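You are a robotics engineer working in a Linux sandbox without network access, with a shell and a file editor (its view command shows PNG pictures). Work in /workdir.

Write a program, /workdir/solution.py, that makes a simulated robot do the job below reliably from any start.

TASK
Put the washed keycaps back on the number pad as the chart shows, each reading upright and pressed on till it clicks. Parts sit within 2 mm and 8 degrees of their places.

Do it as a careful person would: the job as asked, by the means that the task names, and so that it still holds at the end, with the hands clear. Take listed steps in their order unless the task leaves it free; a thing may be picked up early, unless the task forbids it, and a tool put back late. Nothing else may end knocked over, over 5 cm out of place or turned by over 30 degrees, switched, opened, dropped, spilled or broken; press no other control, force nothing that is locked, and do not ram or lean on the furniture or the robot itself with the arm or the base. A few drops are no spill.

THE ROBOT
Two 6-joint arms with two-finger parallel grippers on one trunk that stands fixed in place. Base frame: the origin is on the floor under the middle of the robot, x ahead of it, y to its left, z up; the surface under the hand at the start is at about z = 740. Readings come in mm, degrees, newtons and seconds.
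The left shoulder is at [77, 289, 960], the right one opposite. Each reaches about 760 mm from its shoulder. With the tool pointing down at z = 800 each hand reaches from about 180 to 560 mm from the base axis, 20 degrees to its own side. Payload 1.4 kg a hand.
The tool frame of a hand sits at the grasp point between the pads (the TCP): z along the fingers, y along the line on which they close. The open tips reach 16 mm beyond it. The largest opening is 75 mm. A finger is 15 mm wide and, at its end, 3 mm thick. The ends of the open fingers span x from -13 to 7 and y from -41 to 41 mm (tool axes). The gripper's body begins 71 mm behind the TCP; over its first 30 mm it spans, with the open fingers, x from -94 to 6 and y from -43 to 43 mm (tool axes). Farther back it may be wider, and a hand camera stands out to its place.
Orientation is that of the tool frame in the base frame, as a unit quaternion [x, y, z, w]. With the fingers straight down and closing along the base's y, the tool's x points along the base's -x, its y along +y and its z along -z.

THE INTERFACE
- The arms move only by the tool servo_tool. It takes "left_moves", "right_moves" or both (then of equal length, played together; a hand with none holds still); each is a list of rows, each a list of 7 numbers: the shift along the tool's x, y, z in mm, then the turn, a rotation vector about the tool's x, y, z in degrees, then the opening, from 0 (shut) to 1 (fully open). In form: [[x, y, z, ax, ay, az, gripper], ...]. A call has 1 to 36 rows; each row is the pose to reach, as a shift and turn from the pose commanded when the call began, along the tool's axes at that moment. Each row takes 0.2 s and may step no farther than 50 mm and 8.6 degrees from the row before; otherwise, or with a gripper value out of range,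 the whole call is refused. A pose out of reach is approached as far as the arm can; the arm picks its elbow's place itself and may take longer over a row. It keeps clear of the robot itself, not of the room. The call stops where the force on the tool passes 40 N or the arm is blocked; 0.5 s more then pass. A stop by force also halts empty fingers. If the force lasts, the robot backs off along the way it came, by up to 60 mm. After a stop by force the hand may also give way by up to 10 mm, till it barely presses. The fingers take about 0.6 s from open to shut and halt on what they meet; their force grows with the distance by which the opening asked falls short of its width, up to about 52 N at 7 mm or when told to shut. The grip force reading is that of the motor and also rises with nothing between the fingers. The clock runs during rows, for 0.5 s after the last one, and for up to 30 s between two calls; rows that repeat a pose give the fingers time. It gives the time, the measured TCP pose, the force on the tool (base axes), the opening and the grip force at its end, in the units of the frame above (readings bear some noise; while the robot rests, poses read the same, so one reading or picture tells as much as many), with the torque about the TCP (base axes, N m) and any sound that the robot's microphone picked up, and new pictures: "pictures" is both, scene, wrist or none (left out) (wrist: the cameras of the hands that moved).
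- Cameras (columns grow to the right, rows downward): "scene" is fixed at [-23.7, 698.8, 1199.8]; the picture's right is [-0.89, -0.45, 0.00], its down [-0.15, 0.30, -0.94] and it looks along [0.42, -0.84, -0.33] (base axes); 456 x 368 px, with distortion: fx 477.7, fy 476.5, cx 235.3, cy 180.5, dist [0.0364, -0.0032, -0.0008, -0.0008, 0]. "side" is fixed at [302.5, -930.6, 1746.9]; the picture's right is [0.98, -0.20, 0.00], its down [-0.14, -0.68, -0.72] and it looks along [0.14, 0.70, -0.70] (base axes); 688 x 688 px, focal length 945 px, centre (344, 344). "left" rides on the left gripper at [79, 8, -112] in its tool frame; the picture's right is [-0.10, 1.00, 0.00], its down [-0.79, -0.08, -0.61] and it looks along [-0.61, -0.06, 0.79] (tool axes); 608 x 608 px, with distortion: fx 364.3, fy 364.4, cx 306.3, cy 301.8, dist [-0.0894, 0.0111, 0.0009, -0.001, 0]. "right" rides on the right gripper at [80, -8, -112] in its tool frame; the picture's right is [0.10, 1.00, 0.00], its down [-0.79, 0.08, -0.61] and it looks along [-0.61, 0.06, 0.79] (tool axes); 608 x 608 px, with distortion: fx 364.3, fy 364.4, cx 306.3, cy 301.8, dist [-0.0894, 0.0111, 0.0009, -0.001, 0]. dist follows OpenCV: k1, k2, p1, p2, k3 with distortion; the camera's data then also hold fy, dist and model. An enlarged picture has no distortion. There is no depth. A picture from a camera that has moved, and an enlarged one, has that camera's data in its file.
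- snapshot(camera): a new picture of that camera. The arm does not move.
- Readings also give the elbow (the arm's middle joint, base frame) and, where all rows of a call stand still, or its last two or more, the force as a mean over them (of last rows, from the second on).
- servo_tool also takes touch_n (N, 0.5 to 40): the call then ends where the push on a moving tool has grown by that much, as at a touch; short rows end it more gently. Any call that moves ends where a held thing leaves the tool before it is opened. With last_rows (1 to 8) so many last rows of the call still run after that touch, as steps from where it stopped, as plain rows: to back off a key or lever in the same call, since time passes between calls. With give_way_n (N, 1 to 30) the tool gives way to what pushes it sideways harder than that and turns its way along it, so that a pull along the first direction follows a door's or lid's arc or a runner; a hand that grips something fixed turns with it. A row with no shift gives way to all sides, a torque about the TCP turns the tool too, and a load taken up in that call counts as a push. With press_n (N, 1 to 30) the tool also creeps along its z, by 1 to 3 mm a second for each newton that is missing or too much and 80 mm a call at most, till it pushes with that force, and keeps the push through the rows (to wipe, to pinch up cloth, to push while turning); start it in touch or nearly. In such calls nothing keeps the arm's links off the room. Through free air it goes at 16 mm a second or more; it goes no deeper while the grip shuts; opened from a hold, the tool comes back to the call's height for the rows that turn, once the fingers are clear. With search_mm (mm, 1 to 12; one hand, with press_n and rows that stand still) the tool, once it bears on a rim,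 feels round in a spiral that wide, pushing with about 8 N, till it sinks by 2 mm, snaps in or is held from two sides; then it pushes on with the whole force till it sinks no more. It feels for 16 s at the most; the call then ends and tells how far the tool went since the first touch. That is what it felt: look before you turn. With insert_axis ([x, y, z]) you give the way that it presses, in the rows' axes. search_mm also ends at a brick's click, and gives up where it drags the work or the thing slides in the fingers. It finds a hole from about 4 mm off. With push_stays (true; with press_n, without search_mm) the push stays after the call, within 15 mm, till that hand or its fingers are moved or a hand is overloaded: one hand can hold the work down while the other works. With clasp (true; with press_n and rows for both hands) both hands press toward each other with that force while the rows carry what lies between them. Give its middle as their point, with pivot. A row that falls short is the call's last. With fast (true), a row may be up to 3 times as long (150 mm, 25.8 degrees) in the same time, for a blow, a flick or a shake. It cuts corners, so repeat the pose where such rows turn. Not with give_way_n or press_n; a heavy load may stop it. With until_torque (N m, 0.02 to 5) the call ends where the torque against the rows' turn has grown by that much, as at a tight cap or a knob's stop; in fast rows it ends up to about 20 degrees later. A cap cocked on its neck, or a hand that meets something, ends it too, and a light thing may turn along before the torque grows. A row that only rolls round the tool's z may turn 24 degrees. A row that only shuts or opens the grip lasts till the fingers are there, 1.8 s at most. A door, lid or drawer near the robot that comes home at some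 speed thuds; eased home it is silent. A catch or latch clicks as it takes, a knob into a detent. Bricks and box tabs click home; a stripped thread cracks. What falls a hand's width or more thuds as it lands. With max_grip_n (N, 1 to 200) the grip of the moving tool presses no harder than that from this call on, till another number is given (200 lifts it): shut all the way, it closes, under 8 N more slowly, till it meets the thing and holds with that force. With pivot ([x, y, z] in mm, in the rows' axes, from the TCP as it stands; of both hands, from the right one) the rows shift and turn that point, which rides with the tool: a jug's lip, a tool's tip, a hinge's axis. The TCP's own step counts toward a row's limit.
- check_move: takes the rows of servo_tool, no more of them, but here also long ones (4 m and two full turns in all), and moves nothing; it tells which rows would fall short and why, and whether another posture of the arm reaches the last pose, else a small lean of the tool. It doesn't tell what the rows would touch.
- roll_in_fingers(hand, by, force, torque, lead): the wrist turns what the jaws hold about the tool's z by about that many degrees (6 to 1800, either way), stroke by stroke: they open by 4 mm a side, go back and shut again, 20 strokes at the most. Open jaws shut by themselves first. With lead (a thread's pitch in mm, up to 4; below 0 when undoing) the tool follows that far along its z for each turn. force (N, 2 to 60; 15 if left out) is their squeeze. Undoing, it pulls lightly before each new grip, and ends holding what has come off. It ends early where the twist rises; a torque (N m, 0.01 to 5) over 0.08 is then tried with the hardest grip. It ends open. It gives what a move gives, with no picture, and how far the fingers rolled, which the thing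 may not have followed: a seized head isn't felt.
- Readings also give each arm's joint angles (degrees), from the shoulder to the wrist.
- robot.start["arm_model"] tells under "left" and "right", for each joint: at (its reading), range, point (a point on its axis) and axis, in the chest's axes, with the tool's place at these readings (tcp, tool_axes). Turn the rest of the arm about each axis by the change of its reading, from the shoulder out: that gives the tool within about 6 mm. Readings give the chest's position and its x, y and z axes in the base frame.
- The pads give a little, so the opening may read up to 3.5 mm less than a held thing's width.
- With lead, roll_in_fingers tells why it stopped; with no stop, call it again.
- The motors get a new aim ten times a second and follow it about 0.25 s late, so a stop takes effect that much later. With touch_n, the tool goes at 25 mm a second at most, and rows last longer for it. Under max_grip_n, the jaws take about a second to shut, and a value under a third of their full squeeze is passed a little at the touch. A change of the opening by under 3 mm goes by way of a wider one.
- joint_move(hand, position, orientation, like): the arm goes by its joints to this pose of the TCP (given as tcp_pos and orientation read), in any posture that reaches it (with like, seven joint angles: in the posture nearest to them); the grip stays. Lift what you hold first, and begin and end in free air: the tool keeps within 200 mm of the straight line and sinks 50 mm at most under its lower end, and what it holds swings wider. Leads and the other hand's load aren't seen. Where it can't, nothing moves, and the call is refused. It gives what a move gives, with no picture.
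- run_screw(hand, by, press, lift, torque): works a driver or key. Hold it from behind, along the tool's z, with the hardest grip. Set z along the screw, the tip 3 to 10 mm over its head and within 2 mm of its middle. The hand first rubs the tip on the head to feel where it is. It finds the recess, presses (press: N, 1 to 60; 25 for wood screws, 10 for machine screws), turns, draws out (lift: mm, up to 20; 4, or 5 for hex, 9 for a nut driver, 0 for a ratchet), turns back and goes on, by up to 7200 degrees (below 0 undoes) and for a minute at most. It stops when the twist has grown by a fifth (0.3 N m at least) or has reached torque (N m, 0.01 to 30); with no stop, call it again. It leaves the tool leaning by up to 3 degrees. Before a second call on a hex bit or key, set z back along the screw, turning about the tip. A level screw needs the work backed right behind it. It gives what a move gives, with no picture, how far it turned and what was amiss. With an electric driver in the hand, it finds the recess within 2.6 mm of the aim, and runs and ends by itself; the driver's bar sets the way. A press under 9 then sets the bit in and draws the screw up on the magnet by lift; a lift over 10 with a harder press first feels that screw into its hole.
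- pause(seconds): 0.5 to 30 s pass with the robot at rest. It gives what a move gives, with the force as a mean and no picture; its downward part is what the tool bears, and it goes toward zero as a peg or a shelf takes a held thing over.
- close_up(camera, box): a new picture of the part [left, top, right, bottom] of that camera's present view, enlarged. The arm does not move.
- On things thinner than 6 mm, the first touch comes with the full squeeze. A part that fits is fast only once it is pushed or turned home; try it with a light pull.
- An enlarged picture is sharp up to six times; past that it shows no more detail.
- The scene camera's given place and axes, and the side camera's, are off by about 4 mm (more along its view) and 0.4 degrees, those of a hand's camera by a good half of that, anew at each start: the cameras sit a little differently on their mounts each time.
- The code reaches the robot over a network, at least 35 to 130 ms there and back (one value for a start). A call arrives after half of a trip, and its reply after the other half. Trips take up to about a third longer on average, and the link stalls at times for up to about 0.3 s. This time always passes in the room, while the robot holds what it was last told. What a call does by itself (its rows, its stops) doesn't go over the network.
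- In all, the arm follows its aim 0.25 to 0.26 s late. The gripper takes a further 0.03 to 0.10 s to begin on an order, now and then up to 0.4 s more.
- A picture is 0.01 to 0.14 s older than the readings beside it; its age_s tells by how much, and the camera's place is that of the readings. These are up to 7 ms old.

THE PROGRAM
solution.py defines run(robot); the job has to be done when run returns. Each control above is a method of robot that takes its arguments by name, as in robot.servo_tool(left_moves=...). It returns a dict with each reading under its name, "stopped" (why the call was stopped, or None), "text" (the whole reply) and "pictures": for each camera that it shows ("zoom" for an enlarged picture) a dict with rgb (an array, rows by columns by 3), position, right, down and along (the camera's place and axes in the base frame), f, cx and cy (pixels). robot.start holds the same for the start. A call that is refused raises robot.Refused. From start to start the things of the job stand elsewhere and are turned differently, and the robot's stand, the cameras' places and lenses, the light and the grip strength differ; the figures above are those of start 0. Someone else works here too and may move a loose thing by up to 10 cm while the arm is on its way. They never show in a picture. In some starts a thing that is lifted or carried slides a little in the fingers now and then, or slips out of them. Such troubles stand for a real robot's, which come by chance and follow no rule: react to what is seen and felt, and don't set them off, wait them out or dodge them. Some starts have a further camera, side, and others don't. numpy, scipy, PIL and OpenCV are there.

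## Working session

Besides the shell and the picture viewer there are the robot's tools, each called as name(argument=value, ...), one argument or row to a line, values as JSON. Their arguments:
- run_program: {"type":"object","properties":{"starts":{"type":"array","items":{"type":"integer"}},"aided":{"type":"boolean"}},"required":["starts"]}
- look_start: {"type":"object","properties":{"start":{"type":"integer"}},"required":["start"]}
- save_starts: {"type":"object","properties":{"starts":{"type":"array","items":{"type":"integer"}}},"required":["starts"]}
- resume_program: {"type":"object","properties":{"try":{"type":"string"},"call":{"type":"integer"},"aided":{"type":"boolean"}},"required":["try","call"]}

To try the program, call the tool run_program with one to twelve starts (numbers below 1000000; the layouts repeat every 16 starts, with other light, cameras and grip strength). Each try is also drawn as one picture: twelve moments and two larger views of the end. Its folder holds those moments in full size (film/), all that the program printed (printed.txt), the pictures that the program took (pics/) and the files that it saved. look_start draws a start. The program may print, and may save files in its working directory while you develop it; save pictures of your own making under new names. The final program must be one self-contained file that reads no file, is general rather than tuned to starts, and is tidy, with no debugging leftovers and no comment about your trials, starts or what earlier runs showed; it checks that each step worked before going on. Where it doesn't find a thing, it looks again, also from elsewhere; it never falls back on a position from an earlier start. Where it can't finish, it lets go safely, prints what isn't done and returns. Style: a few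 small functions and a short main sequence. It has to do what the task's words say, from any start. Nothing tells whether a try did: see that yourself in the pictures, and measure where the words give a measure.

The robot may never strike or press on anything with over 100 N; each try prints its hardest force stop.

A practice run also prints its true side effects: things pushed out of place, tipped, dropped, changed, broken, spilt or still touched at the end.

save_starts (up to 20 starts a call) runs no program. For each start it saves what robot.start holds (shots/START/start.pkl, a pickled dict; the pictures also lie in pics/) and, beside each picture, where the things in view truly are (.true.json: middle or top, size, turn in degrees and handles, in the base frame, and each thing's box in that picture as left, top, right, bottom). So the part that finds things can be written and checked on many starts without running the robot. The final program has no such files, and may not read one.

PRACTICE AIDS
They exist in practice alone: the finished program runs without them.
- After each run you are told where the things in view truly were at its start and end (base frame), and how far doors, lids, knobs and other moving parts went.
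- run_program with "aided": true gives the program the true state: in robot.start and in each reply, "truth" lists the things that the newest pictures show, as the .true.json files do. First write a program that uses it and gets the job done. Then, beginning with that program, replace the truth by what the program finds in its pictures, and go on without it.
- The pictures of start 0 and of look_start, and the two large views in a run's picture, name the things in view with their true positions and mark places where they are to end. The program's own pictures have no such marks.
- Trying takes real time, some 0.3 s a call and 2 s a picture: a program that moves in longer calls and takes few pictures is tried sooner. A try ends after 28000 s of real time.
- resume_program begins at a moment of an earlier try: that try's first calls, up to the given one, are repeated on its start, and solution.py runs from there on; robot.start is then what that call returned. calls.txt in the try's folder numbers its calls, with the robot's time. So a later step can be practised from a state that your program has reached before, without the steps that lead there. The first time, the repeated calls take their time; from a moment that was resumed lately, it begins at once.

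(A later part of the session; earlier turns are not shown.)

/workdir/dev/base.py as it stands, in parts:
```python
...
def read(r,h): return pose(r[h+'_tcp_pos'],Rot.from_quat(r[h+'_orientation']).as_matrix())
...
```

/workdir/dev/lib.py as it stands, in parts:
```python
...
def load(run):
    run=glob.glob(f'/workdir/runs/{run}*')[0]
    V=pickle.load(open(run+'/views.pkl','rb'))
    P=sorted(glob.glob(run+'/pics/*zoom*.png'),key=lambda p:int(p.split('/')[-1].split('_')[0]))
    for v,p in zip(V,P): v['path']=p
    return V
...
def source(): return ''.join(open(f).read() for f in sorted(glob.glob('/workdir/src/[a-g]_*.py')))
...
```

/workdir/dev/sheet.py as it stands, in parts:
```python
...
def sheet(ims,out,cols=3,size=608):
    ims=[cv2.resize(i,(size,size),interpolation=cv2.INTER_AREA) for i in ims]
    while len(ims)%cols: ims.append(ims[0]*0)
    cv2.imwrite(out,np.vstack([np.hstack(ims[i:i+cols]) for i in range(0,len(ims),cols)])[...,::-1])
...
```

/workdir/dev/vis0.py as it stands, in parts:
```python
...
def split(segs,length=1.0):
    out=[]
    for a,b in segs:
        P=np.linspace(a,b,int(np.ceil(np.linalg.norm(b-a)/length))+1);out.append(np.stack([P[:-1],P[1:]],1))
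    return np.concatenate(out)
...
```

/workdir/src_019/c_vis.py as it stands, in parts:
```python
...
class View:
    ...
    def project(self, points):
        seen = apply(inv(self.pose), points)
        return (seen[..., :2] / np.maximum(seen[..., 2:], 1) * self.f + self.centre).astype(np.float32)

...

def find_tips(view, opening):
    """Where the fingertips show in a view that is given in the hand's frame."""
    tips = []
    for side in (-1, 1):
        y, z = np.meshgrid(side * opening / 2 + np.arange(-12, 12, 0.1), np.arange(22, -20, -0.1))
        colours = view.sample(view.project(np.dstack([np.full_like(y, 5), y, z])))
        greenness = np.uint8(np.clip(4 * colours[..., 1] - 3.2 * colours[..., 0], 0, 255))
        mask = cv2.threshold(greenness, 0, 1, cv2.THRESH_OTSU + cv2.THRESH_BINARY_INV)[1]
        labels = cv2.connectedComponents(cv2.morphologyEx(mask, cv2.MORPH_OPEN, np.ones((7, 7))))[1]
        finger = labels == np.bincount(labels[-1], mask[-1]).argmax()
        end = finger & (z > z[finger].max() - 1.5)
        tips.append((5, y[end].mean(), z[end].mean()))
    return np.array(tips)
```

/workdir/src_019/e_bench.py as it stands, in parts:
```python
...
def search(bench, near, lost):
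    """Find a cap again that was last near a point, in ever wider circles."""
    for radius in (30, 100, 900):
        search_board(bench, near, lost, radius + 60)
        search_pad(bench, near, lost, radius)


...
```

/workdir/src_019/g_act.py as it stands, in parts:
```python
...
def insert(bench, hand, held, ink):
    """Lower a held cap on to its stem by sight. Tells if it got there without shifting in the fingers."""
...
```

View /workdir/v/a.png

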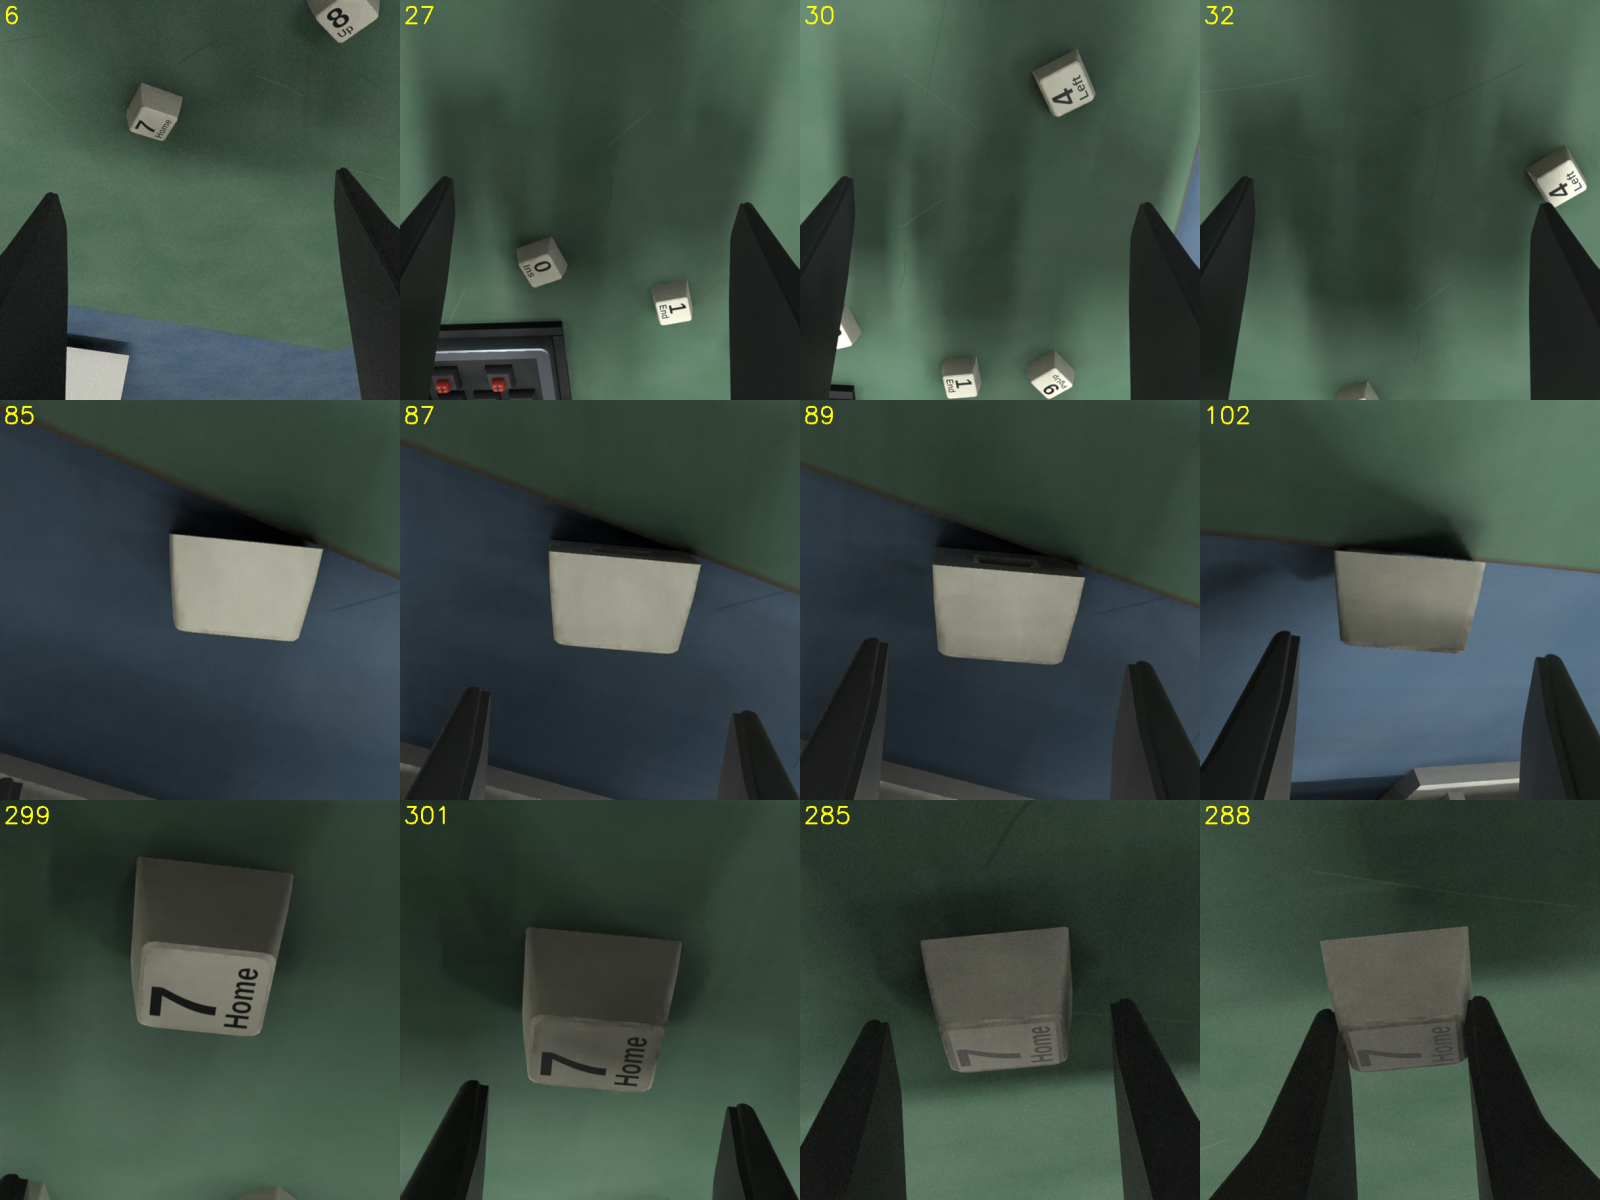

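```bash
cd /workdir && cat > dev/tips.py <<'E'
import sys,json,glob,re,cv2,numpy as np,pickle
sys.path.insert(0,'/workdir/dev'); from lib import *
G={'log':lambda *a:None}; exec(source(),G)
from scipy.spatial.transform import Rotation
def cases():
    out=[]
    for run in sorted(glob.glob('/workdir/runs/0[12]*')):
        if int(run.split('/')[-1][:3])<13: continue
        fs=sorted(glob.glob(run+'/pics/*zoom.json'),key=lambda f:int(re.findall(r'(\d+)_zoom',f)[0]))[:24]
        js=[json.load(open(f)) for f in fs]
        from collections import Counter
        c=Counter((j['f'],j['cx'],j['cy']) for j in js if 800<j['f']<900)
        groups=[k for k,n in c.items() if n>=2]
        for k in groups:
            name='left' if k[1]<304 else 'right'
            out.append((run.split('/')[-1],k,[f for f,j in zip(fs,js) if (j['f'],j['cx'],j['cy'])==k]))
    return out
st=pickle.load(open('/workdir/shots/0/start.pkl','rb'))
class R: start=st
H={n:G['Hand'](R,n,None) for n in ('left','right')}
def view(f,name):
    j=json.load(open(f)); j['rgb']=cv2.imread(f[:-4]+'png')[...,::-1].copy()
    return G['View'](j,H[name].eye)
if __name__=='__main__':
    seen={}
    for run,k,fs in cases():
        name='right' if run in seen else 'left'; seen[run]=1
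        t=np.array([G['find_tips'](view(f,name),75)[:,1:].ravel() for f in fs])
        print(run,name,k,len(fs),np.median(t,0),'spread',np.ptp(t,axis=0).max().round(2),'!!!' if np.ptp(t,axis=0).max()>0.5 else '')
E
python dev/tips.py
```

```text
013_start14 left (844.8, 311.4, 401.0) 3 [-37.86  -5.26  38.52  -5.37] spread 0.11 
013_start14 right (849.7, 310.2, 388.0) 3 [-37.34   6.65  43.03   7.25] spread 0.1 
013_start17 left (849.0, 307.8, 392.9) 3 [-38.44  -6.84  35.    -6.96] spread 0.12 
013_start17 right (842.2, 298.0, 394.8) 3 [-40.32  -0.87  40.31  -0.86] spread 0.29 
013_start18 left (841.5, 307.7, 399.4) 3 [-39.84  -2.55  36.85  -2.56] spread 0.08 
013_start18 right (842.2, 310.2, 392.2) 3 [-40.72  -0.36  39.99  -0.85] spread 0.02 
014_start32 left (853.0, 311.4, 389.7) 3 [-39.65  -0.47  39.4    0.55] spread 0.09 
014_start32 right (842.2, 298.0, 389.8) 3 [-36.13   3.24  41.9    2.25] spread 0.1 
014_start35 left (841.3, 307.7, 401.9) 3 [-37.93   1.83  41.3    1.83] spread 0.29 
014_start35 right (845.4, 313.8, 393.8) 3 [-39.62   9.94  46.28   8.74] spread 0.09 
014_start36 left (849.4, 297.9, 393.0) 3 [-41.84   4.34  42.17   4.25] spread 0.11 
014_start36 right (838.0, 301.7, 398.0) 3 [-42.69   0.53  37.08   0.44] spread 0.09 
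014_start37 left (844.6, 296.7, 403.6) 3 [-40.79   3.93  38.23   4.15] spread 0.17 
014_start37 right (838.3, 311.4, 395.4) 3 [-40.64   4.33  40.66   4.63] spread 0.04 
014_start38 left (845.1, 311.3, 398.5) 3 [-38.41  -1.06  40.25  -1.05] spread 0.02 
014_start38 right (846.0, 304.1, 389.0) 3 [-38.44   0.25  39.47   0.23] spread 0.09 
014_start41 left (841.3, 307.7, 401.9) 3 [-39.94  -4.55  37.56  -4.28] spread 0.09 
014_start41 right (842.2, 317.6, 392.2) 3 [-42.53   7.64  41.57   7.23] spread 0.04 
014_start42 left (849.4, 300.3, 390.5) 3 [-41.13   2.43  41.43   2.91] spread 0.3 
014_start42 right (838.3, 299.2, 395.5) 3 [-40.4    1.94  41.54   2.04] spread 0.03 
014_start43 left (849.4, 300.3, 390.5) 3 [-36.11  -0.36  40.66  -0.07] spread 0.17 
014_start43 right (838.0, 296.7, 398.0) 3 [-35.4   -2.56  42.83  -3.25] spread 0.09 
014_start44 left (845.1, 296.7, 398.6) 3 [-38.01  -3.15  38.62  -2.95] spread 0.41 
014_start44 right (838.3, 311.4, 397.9) 3 [-39.29   0.04  41.4   -0.17] spread 0.04 
014_start45 left (845.4, 296.8, 396.3) 3 [-40.3   -4.45  36.93  -3.86] spread 0.04 
014_start45 right (837.7, 304.1, 402.7) 3 [-36.56   2.34  43.23   2.15] spread 0.08 
014_start55 left (845.4, 311.4, 393.7) 3 [-41.26  -0.35  39.68  -0.46] spread 0.09 
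014_start55 right (845.8, 304.0, 391.3) 3 [-38.21  -1.47  38.28  -1.64] spread 0.09 
014_start8 left (841.3, 307.7, 401.9) 3 [-41.59   1.54  38.75   1.35] spread 0.09 
014_start8 right (842.2, 310.2, 392.2) 3 [-38.94   4.23  41.12   3.75] spread 1.01 !!!
015_start46 left (853.0, 309.0, 389.5) 3 [-40.81   0.15  35.64   0.55] spread 0.1 
015_start46 right (845.8, 296.7, 391.3) 3 [-36.49   0.74  41.74   0.74] spread 0.09 
015_start46 right (813.4, 302.5, 591.7) 2 [-36.47   0.8   41.75   0.86] spread 0.11 
015_start47 left (845.4, 296.8, 396.3) 3 [-38.27  -6.35  36.72  -5.56] spread 0.1 
015_start47 right (835.0, 305.3, 396.5) 3 [-38.77  -1.76  37.77  -1.66] spread 5.12 !!!
015_start49 left (841.5, 312.6, 399.4) 3 [-41.91   3.64  40.49   3.53] spread 0.01 
015_start49 right (845.8, 308.9, 391.3) 3 [-36.78   2.14  40.4    1.35] spread 7.1 !!!
015_start50 left (841.5, 305.3, 401.9) 3 [-39.5   -3.47  38.59  -2.97] spread 0.1 
015_start50 right (841.8, 310.1, 394.6) 3 [-38.1    1.24  41.3    0.93] spread 0.09 
015_start51 left (845.1, 301.7, 401.1) 3 [-37.39  -4.37  36.86  -3.76] spread 0.09 
015_start51 right (838.0, 311.3, 400.2) 3 [-38.01   0.15  39.63  -0.15] spread 5.73 !!!
015_start52 left (841.5, 305.3, 401.9) 3 [-40.8    0.93  39.77   1.82] spread 0.1 
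015_start52 right (842.2, 310.2, 392.2) 3 [-37.89  -3.18  40.38  -2.85] spread 0.1 
015_start56 left (841.5, 310.2, 399.4) 3 [-42.05   2.95  41.09   3.03] spread 0.02 
015_start56 right (846.0, 311.5, 386.5) 3 [-36.88   0.14  41.56   0.34] spread 21.17 !!!
015_start57 left (845.4, 313.8, 393.8) 3 [-38.54  -0.85  38.58  -0.78] spread 0.19 
015_start57 right (845.8, 304.0, 391.3) 3 [-36.58   0.84  43.77   0.25] spread 0.08 
015_start59 left (849.0, 300.5, 393.0) 3 [-39.57  -2.16  38.69  -1.15] spread 0.11 
015_start59 right (811.7, 308.5, 577.8) 2 [-37.01  -5.85  41.91   8.16] spread 16.84 !!!
015_start59 right (841.5, 298.0, 397.1) 3 [-38.26  -0.25  39.15  -0.26] spread 0.09 
015_start60 left (849.4, 305.3, 390.5) 3 [-39.     1.74  41.71   1.55] spread 0.11 
015_start60 right (842.2, 298.0, 392.3) 3 [-37.79  -0.95  41.63  -0.15] spread 0.09 
015_start61 left (849.4, 305.3, 390.5) 3 [-41.66  -0.15  37.18   0.15] spread 0.1 
015_start61 right (842.2, 298.0, 394.8) 3 [-37.27   1.73  44.22   1.84] spread 0.08 
015_start63 left (848.7, 297.9, 395.5) 3 [-39.25   0.04  40.28  -0.16] spread 0.04 
015_start63 right (838.3, 299.2, 398.0) 3 [-40.61  -0.37  39.17  -0.45] spread 0.09 
016_start37 left (844.6, 296.7, 403.6) 3 [-40.8    3.93  38.23   4.15] spread 0.18 
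016_start37 right (838.3, 311.4, 395.4) 3 [-40.63   4.33  40.66   4.64] spread 0.02 
016_start38 left (845.1, 311.3, 398.5) 3 [-38.4   -1.07  40.26  -1.06] spread 0.1 
016_start38 right (846.0, 304.1, 389.0) 3 [-38.45   0.25  39.44   0.16] spread 0.08 
016_start46 left (853.0, 309.0, 389.5) 3 [-40.81   0.15  35.63   0.55] spread 0.1 
016_start46 right (845.8, 296.7, 391.3) 3 [-36.48   0.74  41.74   0.75] spread 0.02 
016_start49 left (841.5, 312.6, 399.4) 3 [-41.91   3.64  40.49   3.53] spread 0.09 
016_start49 right (845.8, 308.9, 391.3) 3 [-36.76   2.06  40.4    1.34] spread 7.38 !!!
016_start50 left (841.5, 305.3, 401.9) 3 [-39.5   -3.47  38.59  -3.05] spread 0.1 
016_start50 right (841.8, 310.1, 394.6) 3 [-38.1    1.24  41.29   0.93] spread 0.09 
016_start51 left (845.1, 301.7, 401.1) 3 [-37.4   -4.36  36.86  -3.75] spread 0.04 
016_start51 right (838.0, 311.3, 400.2) 3 [-38.01   0.15  39.64  -0.07] spread 5.62 !!!
016_start52 left (841.5, 305.3, 401.9) 3 [-40.8    0.93  39.78   1.83] spread 0.1 
016_start52 right (842.2, 310.2, 392.2) 3 [-37.89  -3.18  40.37  -2.85] spread 0.1 
016_start56 left (841.5, 310.2, 399.4) 3 [-42.06   2.94  41.1    3.04] spread 0.1 
016_start56 right (846.0, 311.5, 386.5) 3 [-36.89   0.13  41.51   0.35] spread 21.17 !!!
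016_start57 left (845.4, 313.8, 393.8) 3 [-38.53  -0.85  38.59  -0.77] spread 0.2 
016_start57 right (845.8, 304.0, 391.3) 3 [-36.58   0.83  43.77   0.25] spread 0.08 
016_start59 left (849.0, 300.5, 393.0) 3 [-39.58  -2.15  38.68  -1.14] spread 0.11 
016_start59 right (811.4, 308.7, 580.1) 2 [-37.01  -5.89  41.88   8.12] spread 16.75 !!!
016_start59 right (841.5, 298.0, 397.1) 3 [-38.25  -0.25  39.14  -0.25] spread 0.08 
016_start60 left (849.4, 305.3, 390.5) 3 [-38.99   1.74  41.69   1.55] spread 0.09 
016_start60 right (842.2, 298.0, 392.3) 3 [-37.8   -0.87  41.64  -0.15] spread 0.1 
016_start63 left (848.7, 297.9, 395.5) 3 [-39.25   0.03  40.28  -0.17] spread 0.03 
016_start63 right (838.3, 299.2, 398.0) 3 [-40.61  -0.45  39.16  -0.45] spread 0.09 
017_start37 left (844.6, 296.7, 403.6) 3 [-40.83   3.93  38.21   4.14] spread 0.17 
017_start37 right (838.3, 311.4, 395.4) 3 [-40.64   4.33  40.66   4.63] spread 0.03 
017_start64 left (849.0, 300.5, 393.0) 3 [-38.32  -1.57  37.37  -1.35] spread 0.09 
017_start64 right (838.0, 301.7, 398.0) 3 [-37.72   5.73  44.78   5.43] spread 0.1 
017_start65 left (852.7, 304.1, 394.5) 3 [-38.51  -2.65  38.82  -2.46] spread 0.03 
017_start65 right (841.8, 300.5, 397.2) 3 [-37.88   1.43  39.42   1.04] spread 6.3 !!!
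017_start66 left (837.7, 304.1, 402.7) 3 [-40.15   0.15  39.63   0.33] spread 0.08 
017_start66 right (842.2, 312.6, 394.5) 3 [-39.73   5.42  41.68   5.96] spread 0.19 
017_start67 left (852.7, 306.5, 392.0) 3 [-40.63  -3.87  36.51  -4.15] spread 0.11 
017_start67 right (842.2, 298.0, 389.8) 3 [-38.17  -2.56  39.16  -2.84] spread 5.01 !!!
017_start68 left (849.0, 307.8, 392.9) 3 [-38.07  -1.06  38.82  -0.75] spread 0.1 
017_start68 right (845.8, 299.3, 391.3) 3 [-37.37   2.75  43.53   2.53] spread 0.2 
017_start69 left (849.4, 300.3, 390.5) 3 [-38.91   0.13  39.2    0.85] spread 0.1 
017_start69 right (838.3, 299.2, 398.0) 3 [-39.27   4.04  39.47   3.64] spread 0.02 
017_start70 left (845.1, 296.7, 398.6) 3 [-40.79  -1.27  37.89  -0.56] spread 0.31 
017_start70 right (837.7, 304.1, 402.7) 3 [-37.79  -1.65  38.63  -1.75] spread 0.1 
017_start71 left (849.0, 310.2, 392.8) 3 [-41.82  -0.06  38.2    0.64] spread 0.1 
017_start71 right (846.0, 299.2, 389.0) 3 [-41.95   4.45  41.26   3.45] spread 0.08 
017_start72 left (837.7, 301.6, 402.7) 3 [-41.46  -0.37  38.4   -0.06] spread 0.03 
017_start72 right (841.8, 315.1, 394.5) 3 [-37.49  -2.56  39.41  -2.95] spread 23.95 !!!
017_start74 left (845.8, 311.3, 391.3) 3 [-42.36   2.63  38.7    2.64] spread 9.49 !!!
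017_start74 right (846.0, 304.1, 386.5) 3 [-35.02  -6.06  38.33  -6.04] spread 0.1 
017_start77 left (849.4, 312.7, 392.9) 3 [-40.99  -1.56  38.13  -0.65] spread 0.04 
017_start77 right (846.3, 301.7, 386.7) 3 [-37.61  -1.65  40.97  -1.26] spread 0.04 
018_start160 left (848.7, 297.9, 395.5) 3 [-39.81  -1.35  37.33  -0.55] spread 0.17 
018_start160 right (838.0, 301.7, 400.4) 3 [-39.21   2.54  39.27   2.43] spread 0.09 
018_start161 left (849.4, 302.9, 390.5) 3 [-37.45  -4.76  38.78  -4.95] spread 0.04 
018_start161 right (838.3, 296.9, 395.5) 3 [-37.87  -1.66  40.71  -1.46] spread 0.24 
018_start162 left (845.1, 296.7, 398.6) 3 [-38.68  -1.86  39.38  -1.77] spread 0.03 
018_start162 right (838.0, 306.5, 400.3) 3 [-39.38   5.83  43.49   6.83] spread 0.09 
018_start163 left (841.5, 312.6, 399.4) 3 [-39.52  -3.86  36.99  -3.46] spread 0.2 
018_start163 right (846.0, 311.5, 388.9) 3 [-37.66   0.95  39.19   0.32] spread 0.41 
018_start164 left (841.5, 305.3, 399.5) 3 [-39.3   -2.35  37.04  -1.56] spread 9.32 !!!
018_start164 right (845.8, 311.3, 391.3) 3 [-36.96   2.63  43.37   2.35] spread 11.72 !!!
018_start165 left (849.0, 307.8, 392.9) 3 [-37.33  -1.25  38.24  -1.26] spread 0.09 
018_start165 right (845.8, 296.7, 391.3) 3 [-38.28  -1.46  41.67  -0.75] spread 0.09 
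018_start166 left (841.3, 302.9, 402.0) 3 [-40.45  -0.76  38.49  -1.05] spread 22.33 !!!
018_start166 right (803.8, 303.7, 585.1) 2 [-37.11  -5.59  42.6    7.75] spread 17.63 !!!
018_start166 right (841.8, 310.1, 394.6) 3 [-37.71  -1.05  40.84  -1.07] spread 0.02 
018_start166 right (807.8, 302.5, 580.4) 2 [-37.73  -0.95  40.87  -1.05] spread 0.07 
018_start167 left (845.1, 311.3, 398.5) 3 [-40.8    0.14  37.61  -0.75] spread 10.65 !!!
018_start167 right (849.9, 305.3, 383.3) 3 [-37.57   8.33  43.91   8.54] spread 0.07 
018_start168 left (849.0, 302.8, 392.9) 3 [-41.44   2.05  39.54   1.54] spread 0.09 
018_start168 right (841.8, 300.5, 397.2) 3 [-38.46   4.53  40.08   4.54] spread 7.08 !!!
018_start169 left (841.5, 305.3, 401.9) 3 [-38.57  -2.26  39.59  -2.16] spread 0.2 
018_start169 right (842.2, 312.6, 394.5) 3 [-40.25   4.03  40.99   4.13] spread 0.08 
018_start170 left (841.3, 307.7, 401.9) 3 [-41.34  -4.07  37.    -3.86] spread 0.08 
018_start170 right (845.8, 311.3, 391.3) 3 [-37.49   4.95  43.55   4.85] spread 0.02 
018_start171 left (849.4, 305.3, 390.5) 3 [-37.94  -4.06  38.94  -3.95] spread 0.18 
018_start171 right (842.2, 298.0, 392.3) 3 [-38.21   1.85  40.99   2.34] spread 0.09 
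019_start172 left (849.4, 305.3, 390.5) 3 [-39.51  -1.06  36.7   -1.35] spread 0.39 
019_start172 right (841.8, 295.5, 394.7) 3 [-38.4    1.64  39.36   1.85] spread 0.18 
019_start173 left (845.1, 299.3, 398.8) 3 [-34.77  -6.56  38.89  -6.05] spread 0.09 
019_start173 right (841.5, 305.3, 399.5) 3 [-39.82   5.13  42.42   4.43] spread 0.1 
019_start174 left (849.0, 310.2, 392.8) 3 [-40.6    1.84  39.4    1.65] spread 0.1 
019_start174 right (845.8, 299.3, 391.3) 3 [-42.79   1.04  39.35   0.44] spread 0.09 
019_start175 left (845.8, 308.9, 393.7) 3 [-43.17   0.75  38.24   0.64] spread 0.08 
019_start175 right (849.7, 302.8, 388.1) 3 [-38.84   4.44  41.93   4.44] spread 0.03 
019_start48012 left (845.4, 311.4, 396.1) 3 [-40.95  -1.94  38.77  -1.26] spread 0.28 
019_start48012 right (846.0, 304.1, 389.0) 3 [-38.43  -0.86  38.51  -1.27] spread 0.1 
019_start48013 left (841.5, 305.3, 401.9) 3 [-38.68  -3.55  40.98  -2.56] spread 0.09 
019_start48013 right (845.8, 311.3, 391.3) 3 [-36.15  -4.96  40.54  -4.75] spread 0.08 
019_start48014 left (849.4, 297.9, 393.0) 3 [-42.6   -0.67  36.15  -0.56] spread 0.08 
019_start48014 right (838.0, 301.7, 400.4) 3 [-40.28   2.74  40.72   2.25] spread 0.08 
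019_start48015 left (845.1, 299.3, 398.8) 3 [-41.18  -1.55  40.16  -0.46] spread 0.11 
019_start48015 right (838.0, 308.9, 400.3) 3 [-44.35  10.73  44.66  10.84] spread 0.1 
019_start640005 left (841.3, 300.5, 402.0) 3 [-37.75  -3.45  37.67  -3.05] spread 0.09 
019_start640005 right (841.5, 312.6, 396.9) 3 [-35.58  -0.37  43.61  -0.75] spread 0.09 
019_start640006 left (841.5, 307.7, 399.4) 3 [-43.2    2.54  38.83   3.03] spread 18.33 !!!
019_start640006 right (845.8, 308.9, 388.9) 3 [-38.8    1.05  39.88   1.65] spread 0.09 
019_start640007 left (845.4, 299.2, 396.3) 3 [-40.89  -1.05  39.95  -0.75] spread 0.1 
019_start640007 right (838.3, 304.1, 398.0) 3 [-41.94   7.13  40.36   6.94] spread 0.1 
019_start640008 left (849.4, 302.9, 390.5) 3 [-39.52  -0.26  37.34  -0.35] spread 0.08 
019_start640008 right (841.8, 300.5, 397.2) 3 [-37.1   21.3   40.98   0.15] spread 21.36 !!!
```

```bash
cd /workdir && cat > dev/tips2.py <<'E'
from tips import *
seen={}; D=[]; starts=set()
for run,k,fs in cases():
    if k[0]<825: continue
    name='right' if run in seen else 'left'; seen[run]=1
    if (run[4:],name) in starts: continue
    starts.add((run[4:],name))
    t=np.array([G['find_tips'](view(f,name),75)[:,1:] for f in fs])
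    ok=[x for x in t if abs(x[0,1]-x[1,1])<1.6]
    ref=np.median(ok,0)
    for f,x in zip(fs,t): D.append(dict(run=run,name=name,f=f,old=x,ref=ref,bad=abs(x-ref).max()>0.5,nok=len(ok)))
pickle.dump(D,open('/workdir/dev/tips.pkl','wb'))
print(len(D),sum(d['bad'] for d in D))
ims=[]
for d in D:
    if d['bad']:
        print(d['run'],d['name'],d['nok'],(d['old']-d['ref']).ravel())
        v=view(d['f'],d['name']); im=np.uint8(255*(v.rgb/255)**.7)
        for y,z in d['old']: cv2.circle(im,tuple(np.int32(v.project(np.array([5,y,z]))).tolist()),5,(255,0,0),-1)
        cv2.putText(im,d['run'],(5,35),0,1,(255,255,0),2); ims.append(im)
sheet(ims,'/workdir/v/a.png',5,320)
E
cd dev && python tips2.py
```

```text
372 15
014_start8 right 3 [0.   0.01 0.24 0.89]
015_start47 right 3 [ 0.   -0.09 -5.1  -0.01]
015_start49 right 2 [-0.01  0.04 -6.93  7.09]
015_start51 right 2 [-0.   -0.04 -2.64  5.73]
015_start56 right 2 [ 2.66 21.17  0.05  0.01]
017_start65 right 2 [-0.02 -0.   -5.27  6.29]
017_start67 right 3 [ 0.   -0.01 -4.98  1.1 ]
017_start72 right 2 [ 2.63 23.91  0.05 -0.04]
017_start74 left 2 [0.   0.16 9.47 6.44]
018_start164 left 2 [-9.31  2.86  0.    0.02]
018_start164 right 2 [-0.04  0.05 -6.03 11.71]
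018_start166 left 2 [ 0.   -0.    2.41 22.32]
018_start167 left 3 [-0.01  0.01 10.6   2.13]
018_start168 right 2 [-0.06 -0.01  1.18  7.03]
019_start640006 left 2 [ 0.01  0.    6.04 18.29]
numpy/_core/fromnumeric.py:3860: RuntimeWarning: Mean of empty slice.
  return _methods._mean(a, axis=axis, dtype=dtype,
numpy/_core/_methods.py:144: RuntimeWarning: invalid value encountered in scalar divide
  ret = ret.dtype.type(ret / rcount)
```

View /workdir/v/a.png

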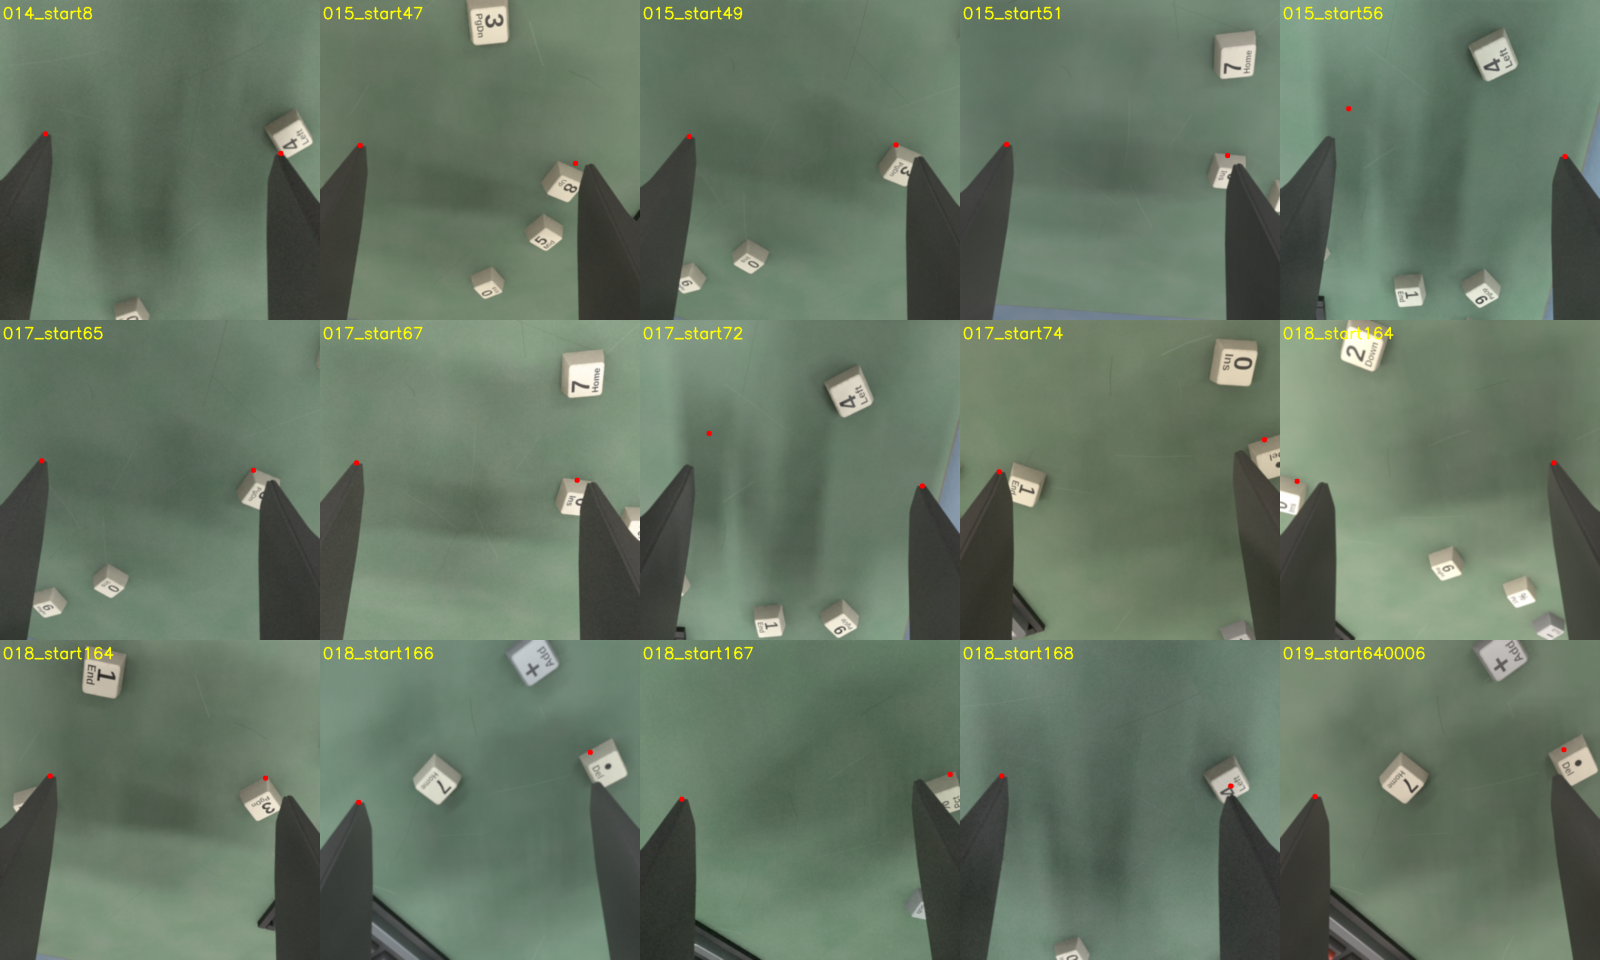

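```bash
cd /workdir && grep -n "def measure_eye" -A10 src/d_hand.py; grep -n "def sight_pad" -A42 src/e_bench.py; head -12 runs/017_start72/log.txt | cut -c1-220; cat > dev/tips3.py <<'E'
from tips import *
import inspect
D=pickle.load(open('/workdir/dev/tips.pkl','rb'))
for d in D:
    if not d['nok']: d['ref']=np.array([[-37.6,0.],[40.98,0.15]])
V=[view(d['f'],d['name']) for d in D]
src=source(); src=src[src.index('def find_tips'):]; src=src[:src.index('\n\n\n')]
def place(t,name):
    a,b=np.c_[[5,5],t]-H[name].eye[:3,3]
    return (5,0,-.7)-(a+b)/2*78.25/np.linalg.norm(a-b)
good=[d for d in D if d['nok'] and not d['bad']]
print('level',np.percentile([abs(d['old'][0,1]-d['old'][1,1]) for d in good],[50,90,99,100]))
print('scatter',np.percentile([np.linalg.norm(place(d['old'],d['name'])-place(d['ref'],d['name'])) for d in good],[50,90,99,100]))
print('off nominal',np.percentile([np.linalg.norm(place(d['old'],d['name'])-H[d['name']].eye[:3,3]) for d in good],[50,90,99,100]))
old="np.uint8(np.clip(4 * colours[..., 1] - 3.2 * colours[..., 0], 0, 255))"
for new in [old,"np.uint8(16*np.sqrt(np.clip(4 * colours[..., 1] - 3.2 * colours[..., 0], 0, 250)))",
   "np.uint8(np.clip(150*(4 * colours[..., 1] - 3.2 * colours[..., 0])/(colours[...,1]+60), 0, 255))",
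   "np.uint8(np.clip(150*(4 * colours[..., 1] - 3.2 * colours[..., 0])/(colours[...,1]+100), 0, 255))",
   "np.uint8(np.clip(120*(3 * colours[..., 1] - 2 * colours[..., 0])/(colours[...,1]+60), 0, 255))",
   "np.uint8(np.clip(100*(2 * colours[..., 1] - colours[..., 0])/(colours[...,1]+40), 0, 255))",]:
    exec(src.replace(old,new),G)
    E=np.array([G['find_tips'](v,75)[:,1:]-d['ref'] for v,d in zip(V,D)]).reshape(-1,4)
    bad=abs(E).max(1)>0.8
    print(new,'\n  bad',bad.sum(),'bias',E[~bad].mean(0),E[~bad].std(0),'last',E[-3:].ravel())
E
cd dev && python tips3.py
```

```text
127:    def measure_eye(self):
128-        """The camera's place on the hand, from where the open fingertips show."""
129-        view = self.look(self.pose[:3, 3], 105)
130-        view.pose = self.eye
131-        first, second = find_tips(view, self.width) - self.eye[:3, 3]
132-        return (5, 0, -0.7) - (first + second) / 2 * (self.width + 3.25) / norm(second - first)
133-
134-
93:def sight_pad(bench, hand):
94-    """Set a hand's camera, then gather its readings and the pad's pose before it, from several sides."""
95-    places = [hand.measure_eye() for x, y in ((170, -70), (210, -110), (250, -70))
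96-              if bench.aim_at(apply(bench.pad, (-x * hand.side, y, -23)), 80, hands=[hand])]
97-    log('eye', np.array(places) - hand.eye[:3, 3])
98-    if places := [place for place in places if norm(place - hand.eye[:3, 3]) < 12]:
99-        hand.eye[:3, 3] = np.median(places, axis=0)
100-    sightings = []
101-    for distance, swing, pitch in ((130, 0, 0), (95, -55, 5), (95, 0, 25), (95, 55, 5), (95, 20, -10)):
102-        if bench.aim_at(bench.pad[:3, 3], distance, swing, pitch, [hand]):
103-            view = hand.look(bench.pad[:3, 3], 160)
104-            pad = find_pad(view)
105-            pad = None if pad is None else track_pad(view, pad, (), hand.fingers(), 3)
106-            sightings += [] if pad is None else [(hand, hand.reading, inv(hand.pose) @ pad)]
107-    return sightings
108-
109-
110-def calibrate(bench):
111-    """Fit the pad's place and the arms' joint offsets to what the cameras see. Tells if that worked."""
112-    sightings = [sighting for hand in bench.hands for sighting in sight_pad(bench, hand)]
113-
114-    def unpack(x):
115-        return frame((x[0], x[1], STEM_Z), (0, 0, x[2])), dict(zip(bench.hands, x[3:].reshape(2, 6)))
116-
117-    def misfits(x):
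118-        pad, offsets = unpack(x)
119-        return np.concatenate([x[3:] / 2] + [vector(inv(pad) @ hand.offset(reading, offsets[hand]) @ seen)
120-                                             * (1, 1, 1, 4, 4, 4) for hand, reading, seen in sightings])
121-
122-    if any(sum(sighting[0] is hand for sighting in sightings) < 2 for hand in bench.hands):
123-        return False
124-    fit = least_squares(misfits, [*bench.pad[:2, 3], yaw(bench.pad)] + [0] * 12, loss="soft_l1", f_scale=2)
125-    log('CAL', fit.x, '\n', fit.fun[12:].reshape(-1, 6))
126-    bench.pad, offsets = unpack(fit.x)
127-    for hand in bench.hands:
128-        hand.offsets = offsets[hand]
129-    return True
130-
131-
132-def find_cap(bench, view, near):
133-    """A cap near a point, in whatever attitude, that isn't known yet, or None."""
134-    def refit(guess):
135-        cap, score = fit_cap(view, guess.pose, guess.long)
[0/3] PAD [ 509.59  -12.41  767.69   -1.91    3.64 -137.57]
[3/9] eye [[-0.82  1.56  1.88]
 [-0.8   1.56  1.85]
 [-0.82  1.55  1.89]]
[4/11]   pad 452 0.81 [ 513.64   -8.83  767.47   -1.37    3.51 -137.22]
[5/13]   pad 452 0.81 [ 514.51  -13.58  768.57   -1.57    1.85 -137.45]
[6/15]   pad 452 0.73 [ 515.23  -12.61  762.23   -0.38    3.74 -137.06]
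[7/17]   pad 452 0.83 [ 514.29   -9.43  768.65   -1.67    4.   -137.47]
[8/19]   pad 452 0.85 [ 515.61   -8.84  767.99   -1.47    3.43 -137.22]
[11/26] eye [[ 1.9  -1.74 -0.21]
 [-0.23 -2.6  -9.01]
 [ 1.87 -1.75 -0.17]]
level [0.29 0.81 1.1  1.21]
scatter [0.03 0.08 0.32 0.47]
off nominal [ 3.18  5.29  7.44 10.52]
np.uint8(np.clip(4 * colours[..., 1] - 3.2 * colours[..., 0], 0, 255)) 
  bad 18 bias [-0.    0.    0.    0.01] [0.03 0.05 0.03 0.05] last [ 0.5  21.3   0.   -0.2   2.01 21.3   0.11 -0.   -1.73  0.53 -3.93 21.16]
np.uint8(16*np.sqrt(np.clip(4 * colours[..., 1] - 3.2 * colours[..., 0], 0, 250))) 
  bad 9 bias [ 0.02 -0.11 -0.02 -0.09] [0.03 0.05 0.04 0.08] last [-1.62  0.34 -0.02 -0.31  2.27 21.3   0.1  -0.11 -1.69  0.35  0.1   0.07]
np.uint8(np.clip(150*(4 * colours[..., 1] - 3.2 * colours[..., 0])/(colours[...,1]+60), 0, 255)) 
  bad 27 bias [ 0.03 -0.19 -0.04 -0.17] [0.04 0.07 0.03 0.08] last [-1.59  0.14 -0.05 -0.4  -1.52  0.05  0.06 -0.21 -1.67  0.23  3.51 21.14]
np.uint8(np.clip(150*(4 * colours[..., 1] - 3.2 * colours[..., 0])/(colours[...,1]+100), 0, 255)) 
  bad 27 bias [ 0.02 -0.13 -0.03 -0.12] [0.04 0.06 0.03 0.07] last [-1.61  0.24 -0.02 -0.31 -1.54  0.15  0.1  -0.11 -1.68  0.33  3.09 21.15]
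np.uint8(np.clip(120*(3 * colours[..., 1] - 2 * colours[..., 0])/(colours[...,1]+60), 0, 255)) 
  bad 20 bias [ 0.03 -0.16 -0.03 -0.14] [0.03 0.06 0.04 0.08] last [-1.61  0.24 -0.04 -0.4  -1.53  0.15  0.06 -0.21 -1.69  0.33  0.16 -0.02]
np.uint8(np.clip(100*(2 * colours[..., 1] - colours[..., 0])/(colours[...,1]+40), 0, 255)) 
  bad 4 bias [ 0.04 -0.18 -0.04 -0.15] [0.03 0.06 0.04 0.08] last [-1.62  0.24 -0.04 -0.41 -1.54  0.14  0.07 -0.21 -1.7   0.33 -0.   -0.21]
```

```bash
cd /workdir/dev && python - <<'E'
s=open('tips3.py').read()
s=s[:s.index('for new in')]+'''
for new in ["np.uint8(np.clip(100*(2 * colours[..., 1] - colours[..., 0])/(colours[...,1]+%d), 0, 255))"%k for k in (25,40,60)]+["np.uint8(np.clip(45*np.log(np.maximum(2 * colours[..., 1] - colours[..., 0],1)), 0, 255))"]:
    exec(src.replace(old,new),G)
    T=[G['find_tips'](v,75)[:,1:] for v in V]
    for d in D[-3:]: d['ref']=np.array([[-39.25,0.4],[40.98,0.1]])
    E=np.array([t-d['ref'] for t,d in zip(T,D)]).reshape(-1,4)
    P=np.array([place(t,d['name'])-place(d['ref'],d['name']) for t,d in zip(T,D)])
    bad=abs(E).max(1)>0.8
    print(new,'\\n  bad',[(D[i]['run'],E[i]) for i in np.flatnonzero(bad)],'place bias',P[~bad].mean(0),P[~bad].std(0),'max scatter',np.sort(np.linalg.norm(np.ptp(P.reshape(-1,3,3),axis=1),axis=1))[-6:])
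'''
exec(s)
E
```

```text
level [0.29 0.81 1.1  1.21]
scatter [0.03 0.08 0.32 0.47]
off nominal [ 3.18  5.29  7.44 10.52]
np.uint8(np.clip(100*(2 * colours[..., 1] - colours[..., 0])/(colours[...,1]+25), 0, 255)) 
  bad [('015_start57', array([ 5.54,  2.17,  0.01, -0.09])), ('017_start67', array([ 0.07, -0.29, -4.95,  0.81])), ('017_start74', array([ 0.05, -0.05,  9.46,  5.97])), ('018_start164', array([-9.28,  2.46, -0.03, -0.18])), ('018_start168', array([-0.01, -0.22, -1.81,  1.85])), ('018_start169', array([ 0.02, -0.09,  1.24, -0.1 ]))] place bias [ 0.08 -0.    0.06] [0.05 0.03 0.07] max scatter [ 2.5   4.39 10.77 12.7  14.22 15.74]
np.uint8(np.clip(100*(2 * colours[..., 1] - colours[..., 0])/(colours[...,1]+40), 0, 255)) 
  bad [('018_start168', array([-0.01, -0.21,  0.14,  1.19]))] place bias [ 0.07 -0.    0.04] [0.04 0.02 0.05] max scatter [0.23 0.25 0.25 0.42 0.44 0.56]
np.uint8(np.clip(100*(2 * colours[..., 1] - colours[..., 0])/(colours[...,1]+60), 0, 255)) 
  bad [('018_start168', array([-0.03, -0.12,  0.15,  1.19]))] place bias [ 0.06 -0.    0.03] [0.04 0.02 0.06] max scatter [0.23 0.27 0.28 0.37 0.41 0.71]
np.uint8(np.clip(45*np.log(np.maximum(2 * colours[..., 1] - colours[..., 0],1)), 0, 255)) 
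  bad [('014_start38', array([ 0.07, -0.2 , -8.3 , 22.35])), ('018_start166', array([ 0.06, -0.19, -4.85, 22.36])), ('018_start168', array([-0.03, -0.12,  0.17,  0.82])), ('019_start640006', array([ 0.02, -0.1 , -0.69, 12.11]))] place bias [ 0.06 -0.01  0.02] [0.03 0.02 0.05] max scatter [ 0.27  0.28  0.3   5.34 14.25 21.11]
```

```bash
cd /workdir && python - <<'E'
import glob,re,numpy as np
for run in sorted(glob.glob('runs/01[4-7]*')):
    t=open(run+'/log.txt').read()
    m=re.search(r'CAL \[(.*?)\] \n (\[\[.*?\]\])',t,re.S)
    if not m: continue
    x=np.array(m.group(1).split(),float); r=np.array(re.sub(r'[\[\]]',' ',m.group(2)).split(),float).reshape(-1,6)
    print(run[5:],len(r),'max off',abs(x[3:]).max(),'res med',np.median(np.linalg.norm(r,axis=1)).round(1),'max',np.linalg.norm(r,axis=1).max().round(1))
E
```

```text
014_start32 10 max off 4.15 res med 1.8 max 2.1
014_start35 9 max off 3.33 res med 1.1 max 2.0
014_start36 10 max off 2.55 res med 1.7 max 2.9
014_start37 10 max off 3.38 res med 1.0 max 1.9
014_start38 10 max off 2.28 res med 1.2 max 1.6
014_start41 8 max off 2.97 res med 1.2 max 1.7
014_start42 9 max off 3.41 res med 1.4 max 1.7
014_start43 10 max off 2.99 res med 1.4 max 1.9
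014_start44 9 max off 1.93 res med 1.2 max 1.7
014_start45 8 max off 3.06 res med 1.3 max 1.8
014_start55 10 max off 2.88 res med 1.5 max 2.2
014_start8 10 max off 2.34 res med 1.6 max 2.5
015_start46 9 max off 2.07 res med 1.6 max 2.1
015_start47 10 max off 3.69 res med 1.5 max 2.1
015_start49 10 max off 2.6 res med 1.2 max 2.0
015_start50 10 max off 3.12 res med 1.3 max 3.8
015_start51 10 max off 3.79 res med 1.4 max 2.2
015_start52 10 max off 1.76 res med 1.6 max 2.9
015_start56 10 max off 2.55 res med 1.5 max 2.3
015_start57 7 max off 2.73 res med 1.0 max 1.9
015_start59 10 max off 3.08 res med 1.6 max 2.1
015_start60 9 max off 2.27 res med 1.2 max 2.2
015_start61 8 max off 3.55 res med 1.3 max 2.0
015_start63 10 max off 3.03 res med 1.4 max 1.9
016_start37 10 max off 3.35 res med 1.3 max 1.9
016_start38 10 max off 2.25 res med 1.3 max 1.9
016_start46 10 max off 2.28 res med 1.4 max 2.2
016_start49 10 max off 2.93 res med 1.5 max 2.1
016_start50 10 max off 3.13 res med 1.3 max 2.2
016_start51 9 max off 3.81 res med 1.4 max 2.1
016_start52 10 max off 1.76 res med 1.5 max 2.6
016_start56 10 max off 2.58 res med 1.7 max 2.2
016_start57 8 max off 2.77 res med 1.1 max 1.8
016_start59 10 max off 3.02 res med 1.6 max 2.0
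016_start60 9 max off 2.33 res med 1.2 max 2.1
016_start63 10 max off 3.12 res med 1.6 max 1.7
017_start37 10 max off 3.55 res med 1.1 max 2.1
017_start64 10 max off 4.15 res med 1.1 max 1.9
017_start65 10 max off 2.29 res med 1.2 max 1.8
017_start66 10 max off 2.78 res med 1.1 max 2.2
017_start67 10 max off 3.57 res med 1.2 max 1.8
017_start68 10 max off 2.55 res med 1.5 max 2.1
017_start69 10 max off 3.76 res med 1.0 max 1.6
017_start70 10 max off 2.28 res med 1.1 max 2.2
017_start71 10 max off 3.08 res med 1.4 max 2.2
017_start72 10 max off 2.65 res med 1.4 max 1.9
017_start74 9 max off 3.06 res med 1.1 max 2.5
017_start77 8 max off 3.44 res med 1.1 max 1.9
```

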